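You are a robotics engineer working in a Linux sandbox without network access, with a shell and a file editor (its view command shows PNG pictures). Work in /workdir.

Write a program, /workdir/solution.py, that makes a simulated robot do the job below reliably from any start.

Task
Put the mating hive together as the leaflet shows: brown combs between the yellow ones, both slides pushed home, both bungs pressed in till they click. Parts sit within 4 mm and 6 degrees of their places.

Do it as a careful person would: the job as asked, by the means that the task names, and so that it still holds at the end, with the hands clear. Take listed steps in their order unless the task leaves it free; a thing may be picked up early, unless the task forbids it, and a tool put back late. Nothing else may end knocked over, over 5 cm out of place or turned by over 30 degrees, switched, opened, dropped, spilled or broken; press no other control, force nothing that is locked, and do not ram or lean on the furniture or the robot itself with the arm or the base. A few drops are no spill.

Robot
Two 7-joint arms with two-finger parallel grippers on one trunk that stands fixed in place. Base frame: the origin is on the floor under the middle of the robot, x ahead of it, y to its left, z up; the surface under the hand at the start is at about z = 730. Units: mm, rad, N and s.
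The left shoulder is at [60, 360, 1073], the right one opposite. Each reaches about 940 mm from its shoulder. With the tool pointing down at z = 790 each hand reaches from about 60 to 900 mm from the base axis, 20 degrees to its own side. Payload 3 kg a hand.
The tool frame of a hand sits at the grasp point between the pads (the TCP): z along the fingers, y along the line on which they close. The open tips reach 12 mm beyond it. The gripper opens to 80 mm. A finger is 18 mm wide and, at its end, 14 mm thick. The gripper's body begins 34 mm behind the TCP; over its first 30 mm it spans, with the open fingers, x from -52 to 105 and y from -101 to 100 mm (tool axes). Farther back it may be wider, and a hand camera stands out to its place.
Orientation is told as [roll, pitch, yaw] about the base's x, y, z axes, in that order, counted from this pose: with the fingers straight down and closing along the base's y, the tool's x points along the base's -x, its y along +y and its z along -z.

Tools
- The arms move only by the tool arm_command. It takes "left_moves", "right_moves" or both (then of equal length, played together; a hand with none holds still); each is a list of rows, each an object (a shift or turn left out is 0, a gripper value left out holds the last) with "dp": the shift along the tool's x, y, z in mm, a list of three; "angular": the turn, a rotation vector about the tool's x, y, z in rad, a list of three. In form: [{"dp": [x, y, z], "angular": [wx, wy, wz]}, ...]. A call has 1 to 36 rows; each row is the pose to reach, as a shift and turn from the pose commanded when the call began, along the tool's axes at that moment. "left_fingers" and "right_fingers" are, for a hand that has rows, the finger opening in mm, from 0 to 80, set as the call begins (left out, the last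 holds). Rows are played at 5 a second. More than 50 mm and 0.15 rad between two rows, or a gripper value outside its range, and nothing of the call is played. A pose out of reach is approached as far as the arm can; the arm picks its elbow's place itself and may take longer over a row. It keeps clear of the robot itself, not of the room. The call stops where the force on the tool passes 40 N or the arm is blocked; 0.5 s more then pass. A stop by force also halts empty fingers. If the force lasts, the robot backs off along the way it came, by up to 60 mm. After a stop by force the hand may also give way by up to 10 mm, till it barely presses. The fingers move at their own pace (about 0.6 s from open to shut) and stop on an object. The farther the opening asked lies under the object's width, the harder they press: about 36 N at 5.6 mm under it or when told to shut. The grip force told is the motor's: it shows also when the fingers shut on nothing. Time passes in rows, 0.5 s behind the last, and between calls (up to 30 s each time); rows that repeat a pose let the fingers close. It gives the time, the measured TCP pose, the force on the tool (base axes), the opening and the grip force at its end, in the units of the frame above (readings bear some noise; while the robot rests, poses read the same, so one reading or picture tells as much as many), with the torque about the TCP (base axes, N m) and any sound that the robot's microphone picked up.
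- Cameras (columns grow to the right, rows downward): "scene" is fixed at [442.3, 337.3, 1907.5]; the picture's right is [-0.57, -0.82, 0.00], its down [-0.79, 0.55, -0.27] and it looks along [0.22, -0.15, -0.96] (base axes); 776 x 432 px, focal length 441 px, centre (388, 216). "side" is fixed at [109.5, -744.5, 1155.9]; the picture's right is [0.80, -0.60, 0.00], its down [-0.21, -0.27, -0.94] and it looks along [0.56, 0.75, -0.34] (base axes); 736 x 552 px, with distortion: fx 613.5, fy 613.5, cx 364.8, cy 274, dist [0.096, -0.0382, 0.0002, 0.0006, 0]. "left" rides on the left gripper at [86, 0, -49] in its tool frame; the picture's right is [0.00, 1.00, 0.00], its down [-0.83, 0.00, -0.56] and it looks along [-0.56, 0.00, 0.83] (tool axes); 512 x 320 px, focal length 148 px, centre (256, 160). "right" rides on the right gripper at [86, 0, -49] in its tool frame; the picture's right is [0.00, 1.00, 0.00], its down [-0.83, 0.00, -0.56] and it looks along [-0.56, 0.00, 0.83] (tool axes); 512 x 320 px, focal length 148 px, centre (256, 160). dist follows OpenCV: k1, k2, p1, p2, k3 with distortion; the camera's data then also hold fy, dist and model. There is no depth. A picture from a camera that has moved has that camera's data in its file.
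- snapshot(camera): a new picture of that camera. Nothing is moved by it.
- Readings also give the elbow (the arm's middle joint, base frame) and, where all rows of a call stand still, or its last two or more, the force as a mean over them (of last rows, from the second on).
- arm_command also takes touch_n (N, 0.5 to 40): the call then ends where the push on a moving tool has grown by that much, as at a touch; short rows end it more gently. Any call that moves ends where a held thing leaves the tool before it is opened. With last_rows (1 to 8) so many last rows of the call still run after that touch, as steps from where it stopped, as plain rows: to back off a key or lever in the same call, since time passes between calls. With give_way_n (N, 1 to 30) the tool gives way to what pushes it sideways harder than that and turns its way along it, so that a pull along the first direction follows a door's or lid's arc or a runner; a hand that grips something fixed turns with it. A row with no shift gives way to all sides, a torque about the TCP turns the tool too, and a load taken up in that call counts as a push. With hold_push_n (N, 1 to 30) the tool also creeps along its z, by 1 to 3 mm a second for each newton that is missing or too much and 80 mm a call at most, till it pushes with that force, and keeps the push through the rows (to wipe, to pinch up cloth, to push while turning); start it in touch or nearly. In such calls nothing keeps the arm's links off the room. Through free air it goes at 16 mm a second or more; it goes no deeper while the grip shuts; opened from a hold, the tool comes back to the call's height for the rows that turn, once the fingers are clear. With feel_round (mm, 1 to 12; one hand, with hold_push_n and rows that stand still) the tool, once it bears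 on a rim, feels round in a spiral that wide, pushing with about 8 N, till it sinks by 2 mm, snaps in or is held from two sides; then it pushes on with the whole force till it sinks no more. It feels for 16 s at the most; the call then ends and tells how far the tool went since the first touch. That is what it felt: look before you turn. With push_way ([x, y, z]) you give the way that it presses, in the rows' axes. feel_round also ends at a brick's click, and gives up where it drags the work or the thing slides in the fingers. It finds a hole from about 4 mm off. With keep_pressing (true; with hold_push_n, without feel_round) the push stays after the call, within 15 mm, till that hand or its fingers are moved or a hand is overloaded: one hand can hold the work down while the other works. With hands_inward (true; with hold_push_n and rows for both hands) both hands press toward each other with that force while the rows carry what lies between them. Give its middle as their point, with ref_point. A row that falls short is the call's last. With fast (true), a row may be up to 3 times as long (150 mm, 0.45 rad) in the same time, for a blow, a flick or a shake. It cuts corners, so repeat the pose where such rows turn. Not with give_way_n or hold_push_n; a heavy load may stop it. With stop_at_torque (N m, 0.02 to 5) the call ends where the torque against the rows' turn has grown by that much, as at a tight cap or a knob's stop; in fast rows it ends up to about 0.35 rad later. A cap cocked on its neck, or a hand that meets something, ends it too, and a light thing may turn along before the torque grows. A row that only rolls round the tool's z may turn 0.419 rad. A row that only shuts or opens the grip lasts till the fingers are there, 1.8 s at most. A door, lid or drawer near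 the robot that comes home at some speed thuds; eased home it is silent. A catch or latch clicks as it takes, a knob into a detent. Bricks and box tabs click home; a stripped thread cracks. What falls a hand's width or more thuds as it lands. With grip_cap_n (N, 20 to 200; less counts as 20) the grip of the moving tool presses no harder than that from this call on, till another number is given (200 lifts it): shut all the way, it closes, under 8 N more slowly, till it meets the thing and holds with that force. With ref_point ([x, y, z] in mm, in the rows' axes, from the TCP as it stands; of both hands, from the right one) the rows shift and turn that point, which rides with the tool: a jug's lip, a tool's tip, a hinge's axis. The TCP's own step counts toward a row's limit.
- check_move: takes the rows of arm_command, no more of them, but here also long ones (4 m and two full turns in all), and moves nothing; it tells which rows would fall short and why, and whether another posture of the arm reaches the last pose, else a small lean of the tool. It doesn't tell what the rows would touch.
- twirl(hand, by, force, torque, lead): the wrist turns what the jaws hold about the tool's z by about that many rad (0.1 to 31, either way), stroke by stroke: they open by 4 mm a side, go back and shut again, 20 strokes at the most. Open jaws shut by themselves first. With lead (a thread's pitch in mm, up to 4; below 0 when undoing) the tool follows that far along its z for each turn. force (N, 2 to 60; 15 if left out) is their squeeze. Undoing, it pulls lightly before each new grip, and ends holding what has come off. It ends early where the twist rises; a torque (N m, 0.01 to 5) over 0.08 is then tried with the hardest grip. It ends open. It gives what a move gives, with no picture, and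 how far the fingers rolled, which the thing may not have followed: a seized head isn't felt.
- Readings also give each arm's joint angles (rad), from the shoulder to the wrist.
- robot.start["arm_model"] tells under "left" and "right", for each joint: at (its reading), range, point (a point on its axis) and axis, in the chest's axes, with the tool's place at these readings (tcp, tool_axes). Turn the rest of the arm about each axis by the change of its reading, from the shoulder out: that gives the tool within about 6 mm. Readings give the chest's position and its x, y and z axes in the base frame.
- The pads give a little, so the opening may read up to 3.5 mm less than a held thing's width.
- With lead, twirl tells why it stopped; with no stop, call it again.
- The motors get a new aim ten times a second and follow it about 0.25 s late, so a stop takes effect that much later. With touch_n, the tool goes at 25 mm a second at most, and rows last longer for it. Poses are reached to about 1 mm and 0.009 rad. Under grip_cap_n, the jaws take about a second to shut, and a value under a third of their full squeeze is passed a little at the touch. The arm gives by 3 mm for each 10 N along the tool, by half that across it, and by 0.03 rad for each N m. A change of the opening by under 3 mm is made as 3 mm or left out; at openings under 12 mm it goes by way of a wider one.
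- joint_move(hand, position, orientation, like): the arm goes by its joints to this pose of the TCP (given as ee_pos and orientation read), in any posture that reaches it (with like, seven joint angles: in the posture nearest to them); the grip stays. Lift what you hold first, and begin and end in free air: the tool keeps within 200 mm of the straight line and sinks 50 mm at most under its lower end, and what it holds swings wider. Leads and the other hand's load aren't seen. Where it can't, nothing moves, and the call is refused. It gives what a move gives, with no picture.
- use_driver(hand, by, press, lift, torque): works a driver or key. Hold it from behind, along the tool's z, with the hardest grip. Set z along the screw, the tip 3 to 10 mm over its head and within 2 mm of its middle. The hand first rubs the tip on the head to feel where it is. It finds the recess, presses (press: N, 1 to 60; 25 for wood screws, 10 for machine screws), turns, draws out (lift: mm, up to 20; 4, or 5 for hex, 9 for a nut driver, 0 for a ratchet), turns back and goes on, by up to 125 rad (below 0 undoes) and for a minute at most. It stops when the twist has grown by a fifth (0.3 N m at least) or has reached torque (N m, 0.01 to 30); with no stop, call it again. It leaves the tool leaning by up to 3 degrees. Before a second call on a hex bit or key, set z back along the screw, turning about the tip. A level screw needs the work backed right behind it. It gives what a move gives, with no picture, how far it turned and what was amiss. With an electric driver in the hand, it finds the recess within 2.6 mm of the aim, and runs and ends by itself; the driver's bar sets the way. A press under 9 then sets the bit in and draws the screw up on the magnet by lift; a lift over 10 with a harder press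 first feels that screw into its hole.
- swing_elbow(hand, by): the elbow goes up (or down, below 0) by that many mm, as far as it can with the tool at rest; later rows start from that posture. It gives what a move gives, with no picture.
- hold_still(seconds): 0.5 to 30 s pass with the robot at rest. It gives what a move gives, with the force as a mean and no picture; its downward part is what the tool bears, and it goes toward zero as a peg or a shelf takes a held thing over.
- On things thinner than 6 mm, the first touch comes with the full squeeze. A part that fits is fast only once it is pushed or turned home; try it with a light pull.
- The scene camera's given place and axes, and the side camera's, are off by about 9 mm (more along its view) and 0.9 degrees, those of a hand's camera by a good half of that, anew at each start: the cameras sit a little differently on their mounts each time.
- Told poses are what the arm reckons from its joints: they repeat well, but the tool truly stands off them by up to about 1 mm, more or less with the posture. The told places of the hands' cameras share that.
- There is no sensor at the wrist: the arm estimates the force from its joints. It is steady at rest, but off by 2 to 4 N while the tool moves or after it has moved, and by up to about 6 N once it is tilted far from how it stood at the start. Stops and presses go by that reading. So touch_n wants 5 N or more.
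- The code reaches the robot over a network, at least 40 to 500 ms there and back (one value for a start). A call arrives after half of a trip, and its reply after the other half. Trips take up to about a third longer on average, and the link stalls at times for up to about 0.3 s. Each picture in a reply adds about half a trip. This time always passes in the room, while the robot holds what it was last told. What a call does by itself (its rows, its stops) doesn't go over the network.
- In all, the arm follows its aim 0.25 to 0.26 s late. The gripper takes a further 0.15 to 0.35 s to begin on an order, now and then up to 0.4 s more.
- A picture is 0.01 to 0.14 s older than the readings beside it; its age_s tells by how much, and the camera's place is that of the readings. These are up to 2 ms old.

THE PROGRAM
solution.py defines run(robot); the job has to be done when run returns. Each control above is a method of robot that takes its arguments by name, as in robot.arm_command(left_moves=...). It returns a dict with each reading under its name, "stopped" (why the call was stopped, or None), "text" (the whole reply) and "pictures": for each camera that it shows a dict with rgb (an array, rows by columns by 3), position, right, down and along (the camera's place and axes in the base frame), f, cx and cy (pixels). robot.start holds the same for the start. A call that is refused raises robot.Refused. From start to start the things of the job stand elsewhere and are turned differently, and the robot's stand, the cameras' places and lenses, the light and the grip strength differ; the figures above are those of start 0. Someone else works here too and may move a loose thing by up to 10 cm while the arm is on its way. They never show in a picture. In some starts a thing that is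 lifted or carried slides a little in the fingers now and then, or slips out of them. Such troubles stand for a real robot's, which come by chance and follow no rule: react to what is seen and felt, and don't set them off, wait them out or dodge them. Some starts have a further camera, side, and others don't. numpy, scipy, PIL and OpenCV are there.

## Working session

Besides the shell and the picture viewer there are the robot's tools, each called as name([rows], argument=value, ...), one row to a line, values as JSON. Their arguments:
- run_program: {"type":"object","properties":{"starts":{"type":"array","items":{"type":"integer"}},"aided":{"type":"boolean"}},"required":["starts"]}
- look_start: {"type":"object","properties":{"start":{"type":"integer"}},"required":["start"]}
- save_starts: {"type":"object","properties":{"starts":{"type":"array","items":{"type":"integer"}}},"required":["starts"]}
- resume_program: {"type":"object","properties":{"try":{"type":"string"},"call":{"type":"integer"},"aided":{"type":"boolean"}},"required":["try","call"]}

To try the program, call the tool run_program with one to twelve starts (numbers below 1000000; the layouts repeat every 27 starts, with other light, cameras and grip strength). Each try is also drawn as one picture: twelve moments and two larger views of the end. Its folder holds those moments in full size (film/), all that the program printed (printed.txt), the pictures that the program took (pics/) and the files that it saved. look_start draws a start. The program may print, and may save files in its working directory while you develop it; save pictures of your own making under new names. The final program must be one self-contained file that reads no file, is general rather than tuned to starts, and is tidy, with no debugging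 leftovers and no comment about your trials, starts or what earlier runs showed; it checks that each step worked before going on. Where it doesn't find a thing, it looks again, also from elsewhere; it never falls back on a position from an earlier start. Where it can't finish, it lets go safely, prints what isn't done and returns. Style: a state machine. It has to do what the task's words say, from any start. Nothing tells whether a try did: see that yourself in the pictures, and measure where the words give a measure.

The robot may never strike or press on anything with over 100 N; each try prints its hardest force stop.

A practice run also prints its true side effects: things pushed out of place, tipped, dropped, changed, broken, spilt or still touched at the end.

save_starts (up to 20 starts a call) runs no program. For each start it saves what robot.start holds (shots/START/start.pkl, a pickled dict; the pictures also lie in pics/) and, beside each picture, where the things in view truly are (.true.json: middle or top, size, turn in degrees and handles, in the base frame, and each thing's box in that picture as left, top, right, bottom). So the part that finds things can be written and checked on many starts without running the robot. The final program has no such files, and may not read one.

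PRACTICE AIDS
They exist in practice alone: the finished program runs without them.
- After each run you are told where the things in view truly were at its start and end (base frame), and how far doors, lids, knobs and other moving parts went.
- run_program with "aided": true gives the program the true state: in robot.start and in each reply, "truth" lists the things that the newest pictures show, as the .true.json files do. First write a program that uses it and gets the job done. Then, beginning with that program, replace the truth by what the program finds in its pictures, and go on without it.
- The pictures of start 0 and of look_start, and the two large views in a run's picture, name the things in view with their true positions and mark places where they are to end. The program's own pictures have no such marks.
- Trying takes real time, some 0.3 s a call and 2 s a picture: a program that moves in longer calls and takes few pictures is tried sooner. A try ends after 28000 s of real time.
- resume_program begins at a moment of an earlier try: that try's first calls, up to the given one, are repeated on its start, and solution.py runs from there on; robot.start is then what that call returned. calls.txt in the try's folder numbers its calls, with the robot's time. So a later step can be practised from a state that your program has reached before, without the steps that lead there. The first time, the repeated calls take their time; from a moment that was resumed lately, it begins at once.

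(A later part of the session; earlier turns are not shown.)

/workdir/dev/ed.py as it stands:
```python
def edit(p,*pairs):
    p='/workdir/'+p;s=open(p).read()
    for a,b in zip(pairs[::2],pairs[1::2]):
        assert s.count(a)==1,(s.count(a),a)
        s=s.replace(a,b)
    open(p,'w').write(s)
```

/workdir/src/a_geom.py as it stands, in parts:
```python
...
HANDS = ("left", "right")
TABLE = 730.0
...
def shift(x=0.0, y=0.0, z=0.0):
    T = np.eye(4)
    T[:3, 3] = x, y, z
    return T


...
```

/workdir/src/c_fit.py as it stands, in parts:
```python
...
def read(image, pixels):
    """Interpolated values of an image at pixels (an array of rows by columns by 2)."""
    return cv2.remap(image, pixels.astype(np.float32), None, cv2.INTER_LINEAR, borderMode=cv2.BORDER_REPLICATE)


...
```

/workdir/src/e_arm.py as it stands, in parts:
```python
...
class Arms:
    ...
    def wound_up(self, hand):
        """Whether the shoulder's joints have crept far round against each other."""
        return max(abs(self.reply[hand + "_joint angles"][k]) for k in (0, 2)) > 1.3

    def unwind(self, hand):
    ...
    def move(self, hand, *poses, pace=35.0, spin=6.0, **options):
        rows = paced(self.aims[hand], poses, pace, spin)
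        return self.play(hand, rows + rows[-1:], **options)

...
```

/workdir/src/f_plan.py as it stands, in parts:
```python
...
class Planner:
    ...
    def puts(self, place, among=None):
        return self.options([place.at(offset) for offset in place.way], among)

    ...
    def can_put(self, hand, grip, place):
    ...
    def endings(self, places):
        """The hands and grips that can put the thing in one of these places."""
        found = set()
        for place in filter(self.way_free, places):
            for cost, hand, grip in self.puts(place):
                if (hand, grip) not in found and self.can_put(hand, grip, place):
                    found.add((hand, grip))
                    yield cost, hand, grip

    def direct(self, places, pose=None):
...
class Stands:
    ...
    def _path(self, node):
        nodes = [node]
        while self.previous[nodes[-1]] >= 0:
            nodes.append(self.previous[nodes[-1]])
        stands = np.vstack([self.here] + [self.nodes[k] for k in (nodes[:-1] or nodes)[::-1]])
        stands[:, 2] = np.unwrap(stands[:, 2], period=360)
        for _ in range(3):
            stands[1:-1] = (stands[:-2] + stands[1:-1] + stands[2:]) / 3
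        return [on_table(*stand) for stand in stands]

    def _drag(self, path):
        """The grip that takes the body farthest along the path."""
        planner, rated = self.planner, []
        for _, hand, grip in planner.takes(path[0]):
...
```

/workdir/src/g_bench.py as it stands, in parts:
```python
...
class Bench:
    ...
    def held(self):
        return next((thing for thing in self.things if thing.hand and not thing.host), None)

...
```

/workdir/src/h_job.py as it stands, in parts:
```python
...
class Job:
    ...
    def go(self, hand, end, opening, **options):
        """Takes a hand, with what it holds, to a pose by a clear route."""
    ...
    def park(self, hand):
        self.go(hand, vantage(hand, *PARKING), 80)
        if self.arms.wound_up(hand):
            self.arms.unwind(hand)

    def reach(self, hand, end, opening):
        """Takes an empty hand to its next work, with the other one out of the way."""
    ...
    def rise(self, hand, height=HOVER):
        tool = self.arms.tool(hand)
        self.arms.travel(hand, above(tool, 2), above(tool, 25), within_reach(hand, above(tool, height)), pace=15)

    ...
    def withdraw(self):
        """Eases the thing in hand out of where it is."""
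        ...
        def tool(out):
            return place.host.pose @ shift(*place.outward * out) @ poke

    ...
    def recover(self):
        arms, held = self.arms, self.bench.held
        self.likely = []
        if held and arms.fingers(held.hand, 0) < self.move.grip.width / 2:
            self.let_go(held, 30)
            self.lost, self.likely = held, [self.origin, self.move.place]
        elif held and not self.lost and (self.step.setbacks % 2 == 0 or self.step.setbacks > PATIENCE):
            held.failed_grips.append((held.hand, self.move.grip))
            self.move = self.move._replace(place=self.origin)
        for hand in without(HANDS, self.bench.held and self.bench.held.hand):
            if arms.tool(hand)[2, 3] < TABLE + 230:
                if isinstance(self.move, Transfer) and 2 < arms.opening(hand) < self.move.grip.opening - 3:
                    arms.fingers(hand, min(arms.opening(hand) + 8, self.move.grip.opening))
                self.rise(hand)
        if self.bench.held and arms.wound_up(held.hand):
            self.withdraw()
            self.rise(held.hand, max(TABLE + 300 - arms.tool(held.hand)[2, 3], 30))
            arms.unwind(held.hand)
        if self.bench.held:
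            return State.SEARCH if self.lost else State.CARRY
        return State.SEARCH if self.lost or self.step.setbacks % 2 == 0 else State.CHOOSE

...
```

```bash
cd /workdir && python - <<'E'
exec(open('/workdir/dev/ed.py').read())
edit('src/f_plan.py','''        found = set()
        for place in filter(self.way_free, places):
            for cost, hand, grip in self.puts(place):
                if (hand, grip) not in found and self.can_put(hand, grip, place):
                    found.add((hand, grip))
                    yield cost, hand, grip
''','''        found, options = set(), [(*option, place) for place in filter(self.way_free, places) for option in self.puts(place)]
        for cost, hand, grip, place in sorted(options, key=lambda option: option[0]):
            if (hand, grip) not in found and self.can_put(hand, grip, place):
                found.add((hand, grip))
                yield cost, hand, grip
''')
edit('src/h_job.py','''        if self.arms.wound_up(hand):
            self.park(hand)
        self.go(hand, end, opening)
''','''        for _ in range(3):
            if self.arms.wound_up(hand):
                self.park(hand)
            self.go(hand, end, opening)
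            if not self.arms.wound_up(hand):
                break
''','''        if self.bench.held and arms.wound_up(held.hand):
            self.withdraw()
            self.rise(held.hand, max(TABLE + 300 - arms.tool(held.hand)[2, 3], 30))
            arms.unwind(held.hand)
''','''        for hand in filter(arms.wound_up, HANDS):
            if self.bench.held and held.hand == hand and held.kind == "floor":
                self.withdraw()
            arms.move(hand, shift(z=max(TABLE + 300 - arms.tool(hand)[2, 3], 1)) @ arms.tool(hand), pace=15)
            if arms.tool(hand)[2, 3] > TABLE + 200:
                arms.unwind(hand)
''')
E
for a in "87 258 22" "89 325 30" "79 325 40" "74 212 14"; do set -- $a; echo == $1; dev/lg 032_start$1 $2 200 | grep -v "see .* body \|^     #" | head -$3 | cut -c1-150; done
```

```text
== 87
CHOOSE [yellow frame by the entrance] #259 554s cpu40
REVIEW [yellow frame by the entrance] #259 554s cpu40
   see v[261, 262] floor m0.78 w0.59 n186 g1.6 d[-0.4 -0.3  0.5] 1.4deg err[0.2 0.6 0.8] yaw-90/-90 tilt0
   miss floor out 0.2 aside 0.6 deg 1.4 True
   see v[261, 262] gate m0.41 w0.42 n7 g1.3 d[-0.3 -1.1 14.7] 0.3deg err[-1.7 -0.4 13.1] yaw-90/-90 tilt2
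   miss gate out 14.6 aside 1.0 deg 0.3 False
   see v[261, 262] grid m0.52 w0.46 n73 g1.3 d[ 0.2 -1.5  1.1] 1.1deg err[-0.8 -1.1  0.1] yaw90/-90 tilt0
   miss grid out 1.1 aside 0.8 deg 1.1 True
   see v[261, 262] feeder m0.75 w0.69 n156 g1.2 d[-0.  -0.6  1. ] 0.3deg err[-1.2  1.8  0.1] yaw90/-90 tilt0
   miss feeder out 1.0 aside 0.5 deg 0.3 True
   see v[261, 262] comb m0.72 w0.60 n96 g1.4 d[ 1.3 -0.9  0.3] 0.9deg err[-0.5  0.5  0.2] yaw-90/-90 tilt0
   miss comb out 0.3 aside 2.1 deg 0.9 True
   see v[261, 262] comb m0.75 w0.54 n94 g1.3 d[-0.7 -0.6 -0.4] 0.2deg err[-1.3  0.8 -0.5] yaw-89/-90 tilt0
   miss comb out -0.4 aside 0.9 deg 0.2 True
   see v[261, 262] comb m0.79 w0.56 n84 g1.2 d[-1.  -0.9 -0.2] 0.3deg err[-0.8  1.5 -0.3] yaw-90/-90 tilt0
   miss comb out -0.2 aside 1.3 deg 0.3 True
   see v[261, 262] foundation m0.76 w0.56 n106 g1.3 d[-1.  -0.8 -0.2] 0.1deg err[-0.9  0.6 -0.3] yaw-90/-90 tilt0
   miss foundation out -0.2 aside 1.3 deg 0.1 True
   see v[261, 262] foundation m0.78 w0.55 n94 g1.2 d[-0.8 -0.2 -0.3] 0.4deg err[-1.3  1.2 -0.3] yaw-90/-91 tilt0
   miss foundation out -0.3 aside 0.9 deg 0.4 True
CHOOSE [yellow frame by the entrance] #262 564s cpu42
PLAN [entrance slide] #262 564s cpu42
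== 89
INSERT [yellow frame by the entrance] #325 608s cpu67
   see v[326, 327] foundation(held) m0.75 w0.66 n112 g0.7 d[ 0.9 -0.2  0.3] 1.6deg err[ 1.2  0.3 -1.9] yaw-94/-95 tilt1
   see v[330, 331] foundation(held) m0.69 w0.59 n76 g0.5 d[0. 0. 0.] 0.0deg err[ 1.   0.2 -0.9] yaw-94/-95 tilt1
   see v[333, 334] foundation(held) m0.68 w0.56 n76 g0.5 d[0. 0. 0.] 0.0deg err[ 1.1  0.3 -1.3] yaw-94/-95 tilt1
   see v[336, 337] foundation(held) m0.74 w0.58 n74 g0.5 d[-0.  0. -0.] 0.0deg err[ 1.1 -0.6 -1.4] yaw-94/-95 tilt1
RELEASE [yellow frame by the entrance] #338 620s cpu68
CHECK [yellow frame by the entrance] #340 624s cpu68
   see v[341, 342] foundation m0.78 w0.56 n103 g0.9 d[-0.9  0.3 -0.2] 0.2deg err[ 0.1 -0.1 -0.2] yaw-94/-95 tilt0
   miss foundation out -0.2 aside 0.8 deg 0.2 True
   miss foundation out -0.2 aside 0.8 deg 0.2 True
CHOOSE [yellow frame by the entrance] #342 624s cpu68
REVIEW [yellow frame by the entrance] #342 624s cpu68
   see v[345, 346] floor m0.78 w0.66 n184 g2.0 d[-1.3 -0.   0.7] 0.9deg err[0.9 0.8 1. ] yaw-94/-95 tilt0
   miss floor out 1.1 aside 0.3 deg 0.9 True
   see v[345, 346] gate m0.77 w0.50 n34 g3.1 d[0.5 0.1 0.1] 0.2deg err[ 0.2  0.6 -1.4] yaw-95/-95 tilt0
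   miss gate out 0.1 aside 0.4 deg 0.2 True
   see v[345, 346] grid m0.50 w0.41 n69 g1.2 d[0.5 0.7 0.2] 0.9deg err[-0.1  0.7 -0.9] yaw84/-95 tilt0
   miss grid out 0.2 aside 0.4 deg 0.9 True
   see v[345, 346] feeder m0.71 w0.60 n156 g1.4 d[ 0.  -0.9  0.4] 0.6deg err[ 0.5  1.2 -0.4] yaw84/-96 tilt0
   miss feeder out 0.4 aside 1.2 deg 0.6 True
   see v[345, 346] comb m0.67 w0.54 n96 g1.5 d[-0.7 -0.3 -0.1] 0.5deg err[-0.1  1.4 -0.1] yaw-94/-95 tilt0
   miss comb out -0.1 aside 0.6 deg 0.5 True
   see v[345, 346] comb m0.72 w0.52 n89 g1.3 d[ 0.2 -0.5 -0.2] 0.7deg err[-0.2  2.  -0.2] yaw-95/-95 tilt0
   miss comb out -0.2 aside 0.3 deg 0.7 True
   see v[345, 346] comb m0.76 w0.63 n88 g1.2 d[ 1.  -0.7  0.4] 0.7deg err[0.6 1.1 0.4] yaw84/85 tilt0
   miss comb out 0.4 aside 1.6 deg 0.7 True
   see v[345, 346] foundation m0.79 w0.55 n109 g1.3 d[-0.7 -2.3 -0.1] 3.3deg err[-0.1 -1.4 -0.2] yaw-95/-95 tilt0
   miss foundation out -0.1 aside 5.0 deg 3.3 False
   see v[345, 346] foundation m0.76 w0.59 n97 g1.3 d[-0.4  0.8 -0.4] 0.5deg err[ 0.3  1.2 -0.4] yaw-94/-95 tilt0
   miss foundation out -0.4 aside 1.2 deg 0.5 True
== 79
INSERT [crown board] #325 572s cpu57
   see v[326, 327] crown(held) m0.70 w0.61 n321 g0.5 d[ 1.6  0.  -0.6] 0.3deg err[-0.1 -0.  -0.2] yaw-91/-91 tilt0
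   see v[330, 331] crown(held) m0.60 w0.55 n331 g0.5 d[ 0. -0.  0.] 0.0deg err[0.2 0.2 0.3] yaw-91/-91 tilt0
   see v[333, 334] crown(held) m0.62 w0.56 n333 g0.5 d[0. 0. 0.] 0.0deg err[0.5 0.  0.3] yaw-91/-91 tilt0
RELEASE [crown board] #335 580s cpu58
CHECK [crown board] #337 584s cpu58
   see v[338, 339] crown m0.61 w0.49 n382 g0.5 d[ 1.3 -2.4  0.9] 1.2deg err[ 0.1  0.1 -0.1] yaw-90/-90 tilt0
   miss crown out -0.1 aside 2.7 deg 1.1 False
   see v[341, 342] crown m0.71 w0.68 n795 g0.6 d[ 0.4 -0.6  0.1] 0.4deg err[ 0.4 -0.3  0. ] yaw-89/-90 tilt0
   miss crown out -0.0 aside 3.4 deg 1.5 False
crown board: it isnt home
RECOVER [crown board] #342 586s cpu59
   TRUE [(crown, [732.0, -12.0, 868.0], -90.0, 0)]
CHOOSE [crown board] #343 586s cpu59
PLAN [crown board] #343 586s cpu59
   plan crown right (732.4 -12.2 855.0 y-90.0 l0.1) -> (730.3 -9.6 855.0 y-91.4 l0.0) grip [ 0.  0. 21.] tilt 0
APPROACH [crown board] #343 586s cpu59
   see v[346, 347] crown m0.79 w0.70 n241 g1.1 d[-0.9  0.7  0. ] 0.2deg err[-0.8  0.4  0. ] yaw-90/-90 tilt0
GRIP [crown board] #347 596s cpu59
   see v[349] crown m0.79 w0.65 n170 g0.7 d[ 0.1  0.4 -0. ] 0.1deg err[-0.8  0.8  0. ] yaw-90/-90 tilt0
CARRY [crown board] #351 604s cpu59
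INSERT [crown board] #353 607s cpu59
   see v[354, 355] crown(held) m0.67 w0.59 n212 g0.5 d[ 0.8  1.6 -0.1] 0.3deg err[-1.5  0.8 -0.1] yaw-91/-92 tilt0
   see v[358, 359] crown(held) m0.67 w0.60 n215 g0.6 d[ 0.  0. -0.] 0.0deg err[-1.8  0.3  0.3] yaw-91/-91 tilt0
   see v[361, 362] crown(held) m0.70 w0.62 n215 g0.5 d[ 0.  0. -0.] 0.0deg err[-1.8  0.3 -0. ] yaw-91/-91 tilt0
RELEASE [crown board] #363 614s cpu60
CHECK [crown board] #365 618s cpu60
   see v[366, 367] crown m0.60 w0.49 n243 g0.8 d[3.  0.3 0.2] 0.5deg err[-1.5  0.7  0.2] yaw-91/-92 tilt0
   miss crown out 0.2 aside 3.7 deg 0.8 False
   see v[369, 370] crown m0.77 w0.69 n474 g0.9 d[ 0.4  0.1 -0.1] 0.6deg err[-1.2  0.9  0.2] yaw-91/-92 tilt0
   miss crown out 0.2 aside 4.0 deg 0.4 False
crown board: it isnt home
RECOVER [crown board] #370 620s cpu61
   TRUE [(crown, [735.0, -10.0, 868.0], -92.0, 0)]
SEARCH [crown board] #371 620s cpu61
   see v[394, 386] roof m0.76 w0.71 n982 g2.1 d[-0.2  0.  -0. ] 0.0deg err[-0.1  1.4 -0.4] yaw-156/-157 tilt0
   see v[386, 388] rack m0.65 w0.62 n1228 g1.8 d[-0.4  0.5  0. ] 0.2deg err[-0.1  1.   0.2] yaw-107/-108 tilt0
   see v[375, 377] block m0.69 w0.63 n494 g2.2 d[-0.3  1.2 -0. ] 0.2deg err[-0.5 -0.6 -0.2] yaw98/-80 tilt0
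   see v[375, 388] leaflet m0.63 w0.46 n625 g2.4 d[-0.6 -0.6  1. ] 0.1deg 
   see v[386, 375] bung m0.60 w0.53 n59 g2.1 d[ 0. -0. -0.] 0.0deg err[-0.8  0.8  0.2] yaw0/-66 tilt0
== 74
RELEASE [queen grid] #214 474s cpu57
CHECK [queen grid] #216 478s cpu57
   see v[217, 218] grid m0.35 w0.31 n136 g0.8 d[-0.3 -0.6  0. ] 0.6deg err[ 0.4 -1.8 -0.5] yaw89/-90 tilt0
   miss grid out 0.5 aside 0.7 deg 0.6 True
   miss grid out 0.5 aside 0.7 deg 0.6 True
CHOOSE [queen grid] #218 478s cpu57
PLAN [feeder] #218 478s cpu57
   plan feeder right (645.1 -458.7 730.0 y144.0 l0.0) -> (730.6 -108.4 746.9 y90.2 l0.1) grip [ 0.  0. 91.] tilt 0
APPROACH [feeder] #218 478s cpu57
   see v[220, 221] feeder m0.64 w0.52 n261 g1.1 d[-0.6 -0.4 -0. ] 0.1deg err[-0.4 -1.2  0.2] yaw144/144 tilt0
GRIP [feeder] #221 482s cpu57
   see v[223] feeder m0.47 w0.29 n221 g0.8 d[-0.  0. -0.] 0.0deg err[-0.4 -1.1  0.2] yaw144/144 tilt0
feeder: the feeder isnt where it was
RECOVER [feeder] #223 484s cpu58
```

```bash
cd /workdir && wc -l src/*.py && ls dev runs | head -120 && cat mk2
```

```text
   207 src/a_geom.py
    93 src/b_model.py
   203 src/c_fit.py
   233 src/d_find.py
   140 src/d_hunt.py
   174 src/e_arm.py
   567 src/f_plan.py
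   168 src/g_bench.py
   452 src/h_job.py
     4 src/z_run.py
  2241 total
dev:
base0.py
cases.py
cases2.py
col.py
col2.py
dbg.py
dbg2.py
dims.py
drops.py
e1.py
e2.py
e3.py
e4.py
ed.py
env.py
episodes.pkl
episodes.py
fitdims.py
good.pkl
hist.py
leaf.pkl
leaf.py
lg
lib.py
m1.py
p1.py
p2.py
p3.py
p4.py
p5.py
par
refine.py
rel.py
sd
show.py
slips.py
sm
sv.py
t_all.py
t_bung.py
t_find.py
t_fr.py
t_held.py
t_held2.py
t_hunt.py
t_none.py
t_plan.py
t_pres.py
t_resc.py
t_st.py
t_watch.py
t_watch2.py
t_why.py
th
tp
tr
x1.py
x2.py
x3.py
x4.py
x5.py
x6.py
x7.py
x8.py
x9.py
xb.py

runs:
003_start0
004_start0
005_start0
006_start17
006_start3
006_start5
007_start0
008_start0
009_start0
010_start0
011_start0
012_start9
013_start18
014_start28
014_start29
014_start34
014_start36
014_start37
014_start38
014_start41
014_start47
014_start50
014_start53
015_start10
016_start0
017_start0
018_start0
019_start0
019_start13
019_start16
019_start25
019_start4
019_start6
019_start8
019_start9
020_start16
021_start0
022_start0
023_start0
024_start0
024_start13
024_start6
024_start9
025_start0
026_start1
026_start11
026_start12
026_start17
026_start2
026_start3
027_start12
#!/bin/bash
# ./mk2 "dict(resume=('runs/016_start0',80),stop='feeder')"
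cd /workdir; (cat src/[a-y]*.py; echo; echo "CFG=${1:-dict()}"; cat dev/dbg2.py) > solution.py; python -m py_compile solution.py
```

```bash
cd /workdir && cat src/a_geom.py src/b_model.py
```

```text
"""Assembles the mating hive in the order of its leaflet.

Every part has a small polyhedral model.  The parts are found by colour in the
cameras' pictures, measured by fitting the models' edges, gripped in a way that
is both within reach and clear of the neighbours, guided in under the eyes of
both hand cameras, and measured again where they sit.  Units: mm, N, degrees.
"""
import itertools
from collections import Counter, namedtuple
from dataclasses import dataclass, replace
from enum import Enum, auto
from functools import cached_property, lru_cache, partial

import cv2
import numpy as np
from scipy.ndimage import gaussian_filter
from scipy.sparse import csr_matrix
from scipy.sparse.csgraph import dijkstra
from scipy.spatial import ConvexHull
from scipy.spatial.transform import Rotation

HANDS = ("left", "right")
TABLE = 730.0
UP = np.array([0.0, 0.0, 1.0])


# ------------------------------------------------------------------ geometry

def shift(x=0.0, y=0.0, z=0.0):
    T = np.eye(4)
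    T[:3, 3] = x, y, z
    return T


def turn(axis, degrees):
    T = np.eye(4)
    i, j = {"x": (1, 2), "y": (2, 0), "z": (0, 1)}[axis]
    T[i, i] = T[j, j] = np.cos(np.radians(degrees))
    T[j, i] = np.sin(np.radians(degrees))
    T[i, j] = -T[j, i]
    return T


def frame(position, axes):
    T = shift(*position)
    T[:3, :3] = Rotation.from_matrix(axes).as_matrix()
    return T


def twist(step):
    """The pose for a shift step[:3] and a rotation vector step[3:] (rad)."""
    T = shift(*step[:3])
    T[:3, :3] = Rotation.from_rotvec(step[3:]).as_matrix()
    return T


def untwist(T):
    return np.r_[T[:3, 3], Rotation.from_matrix(T[:3, :3]).as_rotvec()]


def inverse(T):
    return np.linalg.inv(T)


def apply(T, points):
    return np.asarray(points, float) @ T[:3, :3].T + T[:3, 3]


def unit(v):
    v = np.asarray(v, float)
    return v / np.maximum(np.linalg.norm(v, axis=-1, keepdims=True), 1e-9)


def on_table(x, y, yaw):
    return shift(x, y, TABLE) @ turn("z", yaw)


def yaw_of(T):
    return np.degrees(np.arctan2(T[1, 0], T[0, 0]))


def lean_of(T):
    return np.degrees(np.arccos(np.clip(T[2, 2], -1, 1)))


def stands_on_bench(T):
    return lean_of(T) < 5 and abs(T[2, 3] - TABLE) < 2.5


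def wrap(degrees):
    return (degrees + 180) % 360 - 180


def apart(A, B):
    """Distance and angle between two poses."""
    cosine = (np.trace(A[:3, :3].T @ B[:3, :3]) - 1) / 2
    return np.linalg.norm(A[:3, 3] - B[:3, 3]), np.degrees(np.arccos(np.clip(cosine, -1, 1)))


def between(A, B, share):
    """The pose that share of the way from A to B."""
    turned = A @ twist(np.r_[0, 0, 0, untwist(inverse(A) @ B)[3:] * share])
    return frame(A[:3, 3] + (B[:3, 3] - A[:3, 3]) * share, turned[:3, :3])


def box(colour, x, y, z):
    return colour, np.array(list(itertools.product(x, y, z)), float)


def prism(colour, axis, span, outline):
    """A convex outline drawn out along one axis."""
    return colour, np.array([np.insert(np.array(p, float), axis, s) for s in span for p in outline])


def disc(colour, x, y, radius, z, sides=20):
    a = np.arange(sides) * 2 * np.pi / sides
    return prism(colour, 2, z, np.c_[x + radius * np.cos(a), y + radius * np.sin(a)])


def mirrored(axis, *solids):
    flip = np.where(np.arange(3) == axis, -1, 1)
    return list(solids) + [(colour, corners * flip) for colour, corners in solids]


class Shape:
    """A union of convex solids, each of one colour, with points along its edges and on its faces."""

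    def __init__(self, solids, spacing=3.0):
        self.solids = [corners for _, corners in solids]
        self.corners = np.vstack(self.solids)
        self.low, self.high = self.corners.min(0), self.corners.max(0)
        self.middle, self.radius = (self.low + self.high) / 2, np.linalg.norm(self.high - self.low) / 2
        self.colours = np.array([COLOURS.index(colour) for colour, _ in solids])
        faces, edges, skin, first = [], [], [], 0
        for _, corners in solids:
            planes = []
            for plane in ConvexHull(corners).equations:
                if all(plane[:3] @ known[:3] < 0.99999 for known in planes):
                    planes.append(plane)
            planes = np.array(planes)
            touch = abs(corners @ planes[:, :3].T + planes[:, 3]) < 0.02
            for i, j in itertools.combinations(range(len(corners)), 2):
                shared = np.flatnonzero(touch[i] & touch[j])
                if len(shared) >= 2:
                    count = max(1, int(np.linalg.norm(corners[i] - corners[j]) / spacing))
                    edges += [(first + i, first + j, (k + 0.5) / count, *planes[shared[:2], :3].ravel())
                              for k in range(count)]
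            skin += [self._face_points(corners[touch[:, k]], planes, k, len(faces)) for k in range(len(planes))]
            faces.append(planes)
            first += len(corners)
        self.planes = np.vstack(faces)
        self.starts = np.cumsum([0] + [len(planes) for planes in faces[:-1]])
        self.owner = np.repeat(np.arange(len(faces)), [len(planes) for planes in faces])
        edges = np.array(edges)
        a, b = self.corners[edges[:, 0].astype(int)], self.corners[edges[:, 1].astype(int)]
        points = a + (b - a) * edges[:, 2:3]
        sides = edges[:, 3:].reshape(-1, 2, 3)
        bare = (self.distance(points + 0.3 * unit(sides.sum(1))) > 0.02)
        self.edge_source = edges[bare, :3]
        self.edge_points, self.edge_ways, self.edge_sides = points[bare], unit(b - a)[bare], sides[bare]
        self.edge_lots = (np.arange(bare.sum()) * 0.618034) % 1
        self.spacing = spacing
        skin = np.vstack(skin)
        skin = skin[self.distance(skin[:, :3] + 0.5 * skin[:, 3:6]) > 0.1]
        self.skin, self.skin_normals = skin[:, :3], skin[:, 3:6]
        self.skin_colours = self.colours[skin[:, 6].astype(int)]
        self.shell = np.vstack([self.corners, self.edge_points[self.edge_lots < 0.4], self.skin[::3]])

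    @staticmethod
    def _face_points(corners, planes, k, solid, pitch=7.0):
        normal, middle = planes[k, :3], corners.mean(0)
        u = unit(np.cross(normal, np.eye(3)[np.argmin(abs(normal))]))
        v = np.cross(normal, u)
        grid = []
        for way in (u, v):
            reach = (corners - middle) @ way
            count = max(1, round(np.ptp(reach) / pitch))
            grid.append(reach.min() + (np.arange(count) + 0.5) / count * np.ptp(reach))
        points = np.array([middle + a * u + b * v for a in grid[0] for b in grid[1]])
        points = points[(points @ planes[:, :3].T + planes[:, 3]).max(1) < 0.05]
        return np.c_[points, np.tile(np.r_[normal, solid], (len(points), 1))]

    def distance(self, points):
        """Signed distance of points from the shape; never more than the true one."""
        heights = points @ self.planes[:, :3].T + self.planes[:, 3]
        return np.maximum.reduceat(heights, self.starts, axis=1).min(1)

    def cast(self, origin, ways):
        """For rays from one origin: the range to the first hit (inf for none) and the face hit."""
        ways = np.where(abs(ways) < 1e-9, 1e-9, ways)
        near, far = (self.low - origin) / ways, (self.high - origin) / ways
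        leave = np.maximum(near, far).min(1)
        rays = np.flatnonzero((np.minimum(near, far).max(1) <= leave) & (leave > 0))
        reach, face = np.full(len(ways), np.inf), np.zeros(len(ways), int)
        if len(rays):
            slope = (ways[rays] @ self.planes[:, :3].T).astype(np.float32)
            slope[slope == 0] = 1e-9
            t = -(self.planes[:, :3] @ origin + self.planes[:, 3]).astype(np.float32) / slope
            entries = np.where(slope < 0, t, -np.inf)
            enter = np.maximum.reduceat(entries, self.starts, axis=1)
            leave = np.minimum.reduceat(np.where(slope > 0, t, np.inf), self.starts, axis=1)
            enter[(enter > leave) | (enter <= 0)] = np.inf
            solid = enter.argmin(1)
            reach[rays] = enter[np.arange(len(rays)), solid]
            face[rays] = np.where(self.owner == solid[:, None], entries, -np.inf).argmax(1)
        return reach, face


# -------------------------------------------------------------------- models

# Each paint against the bench, in logarithms: brightness, red less green, blue less green; then their spreads.
PAINTS = {"table": ((-0.03, -0.02, -0.03), (0.32, 0.07, 0.10)), "blue": ((0.30, -0.59, 0.50), (0.50, 0.10, 0.10)),
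          "red": ((-0.05, 0.42, 0.14), (0.40, 0.16, 0.12)), "green": ((-0.15, -0.62, 0.00), (0.40, 0.20, 0.13)),
          "white": ((0.70, -0.34, 0.31), (0.35, 0.07, 0.08)), "wood": ((0.60, -0.16, -0.02), (0.22, 0.07, 0.09)),
          "brown": ((-0.20, 0.02, 0.03), (0.50, 0.08, 0.14)), "cork": ((0.15, -0.04, -0.03), (0.20, 0.06, 0.08)),
          "pine": ((0.40, -0.07, 0.00), (0.25, 0.04, 0.07)), "dark": ((-1.00, 0.00, -0.15), (0.50, 0.20, 0.25)),
          "wax": ((-0.45, 0.11, -0.08), (0.45, 0.055, 0.22)), "yellow": ((0.00, -0.14, -0.62), (0.60, 0.08, 0.25))}
COLOURS = list(PAINTS) + ["metal", "any", "robot"]
ROBOT = COLOURS.index("robot")
TO_PAINT = np.array([[1 / 3, 1, 0], [1 / 3, -1, -1], [1 / 3, 0, 1]])
TINTS = np.array([mean for mean, _ in PAINTS.values()] + [[np.nan] * 3] * 3) @ np.linalg.inv(TO_PAINT)
TINTS[[COLOURS.index("brown"), COLOURS.index("cork")]] = np.nan  # Brighter or darker than what is round them, by the light.

# The body's x runs from the entrance to the feeder; the floor slide goes in from its -y side.
NOTCHES = [-103.5 + 35 * k for k in range(5)]
FRAMES = ("comb", "foundation")
PARTS = ("floor", "gate", "grid", "feeder", *FRAMES, "crown", "bung", "roof")
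GROOVE = 61.5
HOLES = (-80.0, 80.0)
RACK_SLOTS = [shift(x, 0, 18) for x in (-80, -40, 0, 40, 80)]
BLOCK_SLOTS = [shift(x, 0, 6) for x in (-25, 25)]


def make_shapes():
    teeth = [(-122, NOTCHES[0] - 9.2)] + [(x + 9.2, x + 25.8) for x in NOTCHES[:-1]] + [(NOTCHES[-1] + 9.2, 54)]
    pegs = [(-97.5, -89.3), (89.3, 97.5)] + [(x + 9.3, x + 30.7) for x in (-80, -40, 0, 40)]
    solids = {
        "body": [box("wood", (-136, 136), (-69, 69), (0, 8)), box("wood", (-171.5, -136), (-49.7, 49.7), (0, 16.5)),
                 box("any", (-122, 122), (-55, 55), (13, 17)), box("dark", (-100, 100), (-69.03, -68), (8, 12.8)),
                 box("dark", (-136.03, -135), (-23, 23), (16.5, 30))]
        + mirrored(0, box("blue", (122, 136), (-69, 69), (8, 125)))
        + mirrored(1, box("blue", (-122, 122), (55, 69), (8, 111)), box("blue", (-122, 122), (62, 69), (111, 125)),
                   box("metal", (-145, -142), (25, 36), (16.5, 69.5)), box("metal", (-142, -136), (31, 36), (16.5, 69.5)),
                   box("wood", (GROOVE - 6, GROOVE - 3), (49, 55), (17, 110)),
                   box("wood", (GROOVE + 3, GROOVE + 6), (49, 55), (17, 110)),
                   *[box("metal", x, (55.6, 62), (111, 117)) for x in teeth]),
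        "floor": [prism("white", 2, (0, 3.5), [(-98.4, 0), (98.4, 0), (98.4, 121.5), (92, 127.5), (-92, 127.5), (-98.4, 121.5)]),
                  box("wood", (-105.5, 105.5), (-7.3, 0), (0.6, 15)), box("wood", (-11.3, 11.3), (-30.7, -7.3), (0.6, 19.3))],
        "gate": [box("red", (-2, 2), (-29.8, 29.8), (0, 74)), box("red", (-23.6, -2), (-7.6, 7.6), (57, 74))],
        "grid": [box("green", (-1.9, 1.9), (-54, 54), (0, 104))],
        "feeder": [box("white", (-21.1, 21.1), (-4, 4), (80, 98.4)), box("any", (-20, 20), (-48, 48), (0, 3))]
        + mirrored(0, box("white", (21.1, 23.1), (-49.1, 49.1), (1.5, 98.4)))
        + mirrored(1, prism("white", 2, (1.5, 98.4), [(-23.1, 49.1), (23.1, 49.1), (21.1, 51.1), (-21.1, 51.1)])),
        "comb": [box("brown", (-8, 8), (-61, 61), (82, 92)), box("brown", (-7.4, 7.4), (-50, 50), (0, 82))],
        "foundation": [box("wood", (-8, 8), (-61, 61), (82, 92)), box("wood", (-7.4, 7.4), (-50, 50), (0, 82))],
        "crown": [box("wood", (-136.3, 136.3), (-69, 69), (1, 7)), box("wood", (-27, 27), (-7.3, 7.3), (7, 26)),
                  box("any", (-110, 110), (-45, 45), (0, 1))] + [disc("dark", x, 0, 13, (2, 7.03)) for x in HOLES],
        "bung": [disc("cork", 0, 0, 16.8, (7.7, 22.4)), disc("cork", 0, 0, 11.5, (0, 7.7))],
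        "roof": [box("wood", (-152, 152), (-8.8, 8.8), (66, 89.3)),
                 prism("blue", 0, (-146, 146), [(-78, 0), (78, 0), (78, 34), (0, 66.5), (-78, 34)])]
        + mirrored(1, prism("red", 0, (-153, 153), [(0, 72), (88.7, 34), (88.7, 30.4), (0, 68.4)])),
        "block": [box("pine", (-44.8, 44.8), (-64.4, 64.4), (1.2, 6)), box("pine", (-22.2, 22.2), (-64.4, 64.4), (6, 25.7)),
                  box("any", (-35, 35), (-55, 55), (0, 1.2))] + mirrored(0, box("pine", (27.8, 44.8), (-64.4, 64.4), (6, 25.7))),
        "rack": [box("pine", (-99.6, 99.6), (-69, 69), (1.8, 6)), box("any", (-90, 90), (-60, 60), (0, 1.8))]
        + mirrored(1, box("pine", (-99.6, 99.6), (55.3, 69), (6, 100)), box("pine", (-99.6, 99.6), (63, 69), (100, 106.5)),
                   *[box("pine", x, (55.6, 62), (100, 106)) for x in pegs]),
        "leaflet": [prism("white", 0, (-210, 210), [(0, 2), (125.5, 271), (128, 270), (2.5, 1)])],
    }
    return {kind: Shape(parts) for kind, parts in solids.items()}


SHAPES = make_shapes()
FINGER = Shape([prism("robot", 0, (-9.5, 9.5), [(0, 12), (13, 12), (0, -9), (15, -9)]),
                prism("robot", 0, (-11, 11), [(3, -9), (15, -9), (12, -34), (28, -34)])], 4)
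PALM = Shape([prism("robot", 1, (-102, 102), [(-20, -34), (20, -34), (31, -75), (-31, -75), (31, -100), (-31, -100)])], 6)
WRIST = Shape([disc("robot", 0, 0, 50, (-290, -95), 10), box("robot", (-52, -20), (-20, 20), (-95, -45)),
               prism("robot", 1, (-16, 16), [(97, -41), (75, -55), (108, -63), (90, -79)]),
               prism("robot", 1, (-7, 7), [(78, -60), (88, -77), (25, -92), (25, -106)])], 8)
TOOL_DOWN = turn("y", 180)
CAMERA = frame([86, 0, -49], np.array([[0, 1, 0], [-0.828, 0, -0.561], [-0.561, 0, 0.828]]).T)


def hand_bodies(tool, opening, whole=True):
    """The shapes of a hand with their poses; its own camera has no view of the wrist."""
    fingers = [(FINGER, tool @ turn("z", side) @ shift(0, opening / 2, 0)) for side in (0, 180)]
    return fingers + [(PALM, tool)] + [(WRIST, tool)] * whole


class Thing:
    """A part or a fixture.  Its pose is in the base frame, or in the tool frame of the hand that holds it."""

    def __init__(self, kind, pose, rests=False, host=None):
        self.kind, self.shape, self.pose = kind, SHAPES[kind], pose
        self.rests, self.host, self.hand = rests, host, None
        self.match = self.weakest = self.seen = self.grain = self.paint = 0.0
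        self.false_alarms, self.failed_grips = 0, []

    @property
    def middle(self):
        return apply(self.pose, self.shape.middle)
```

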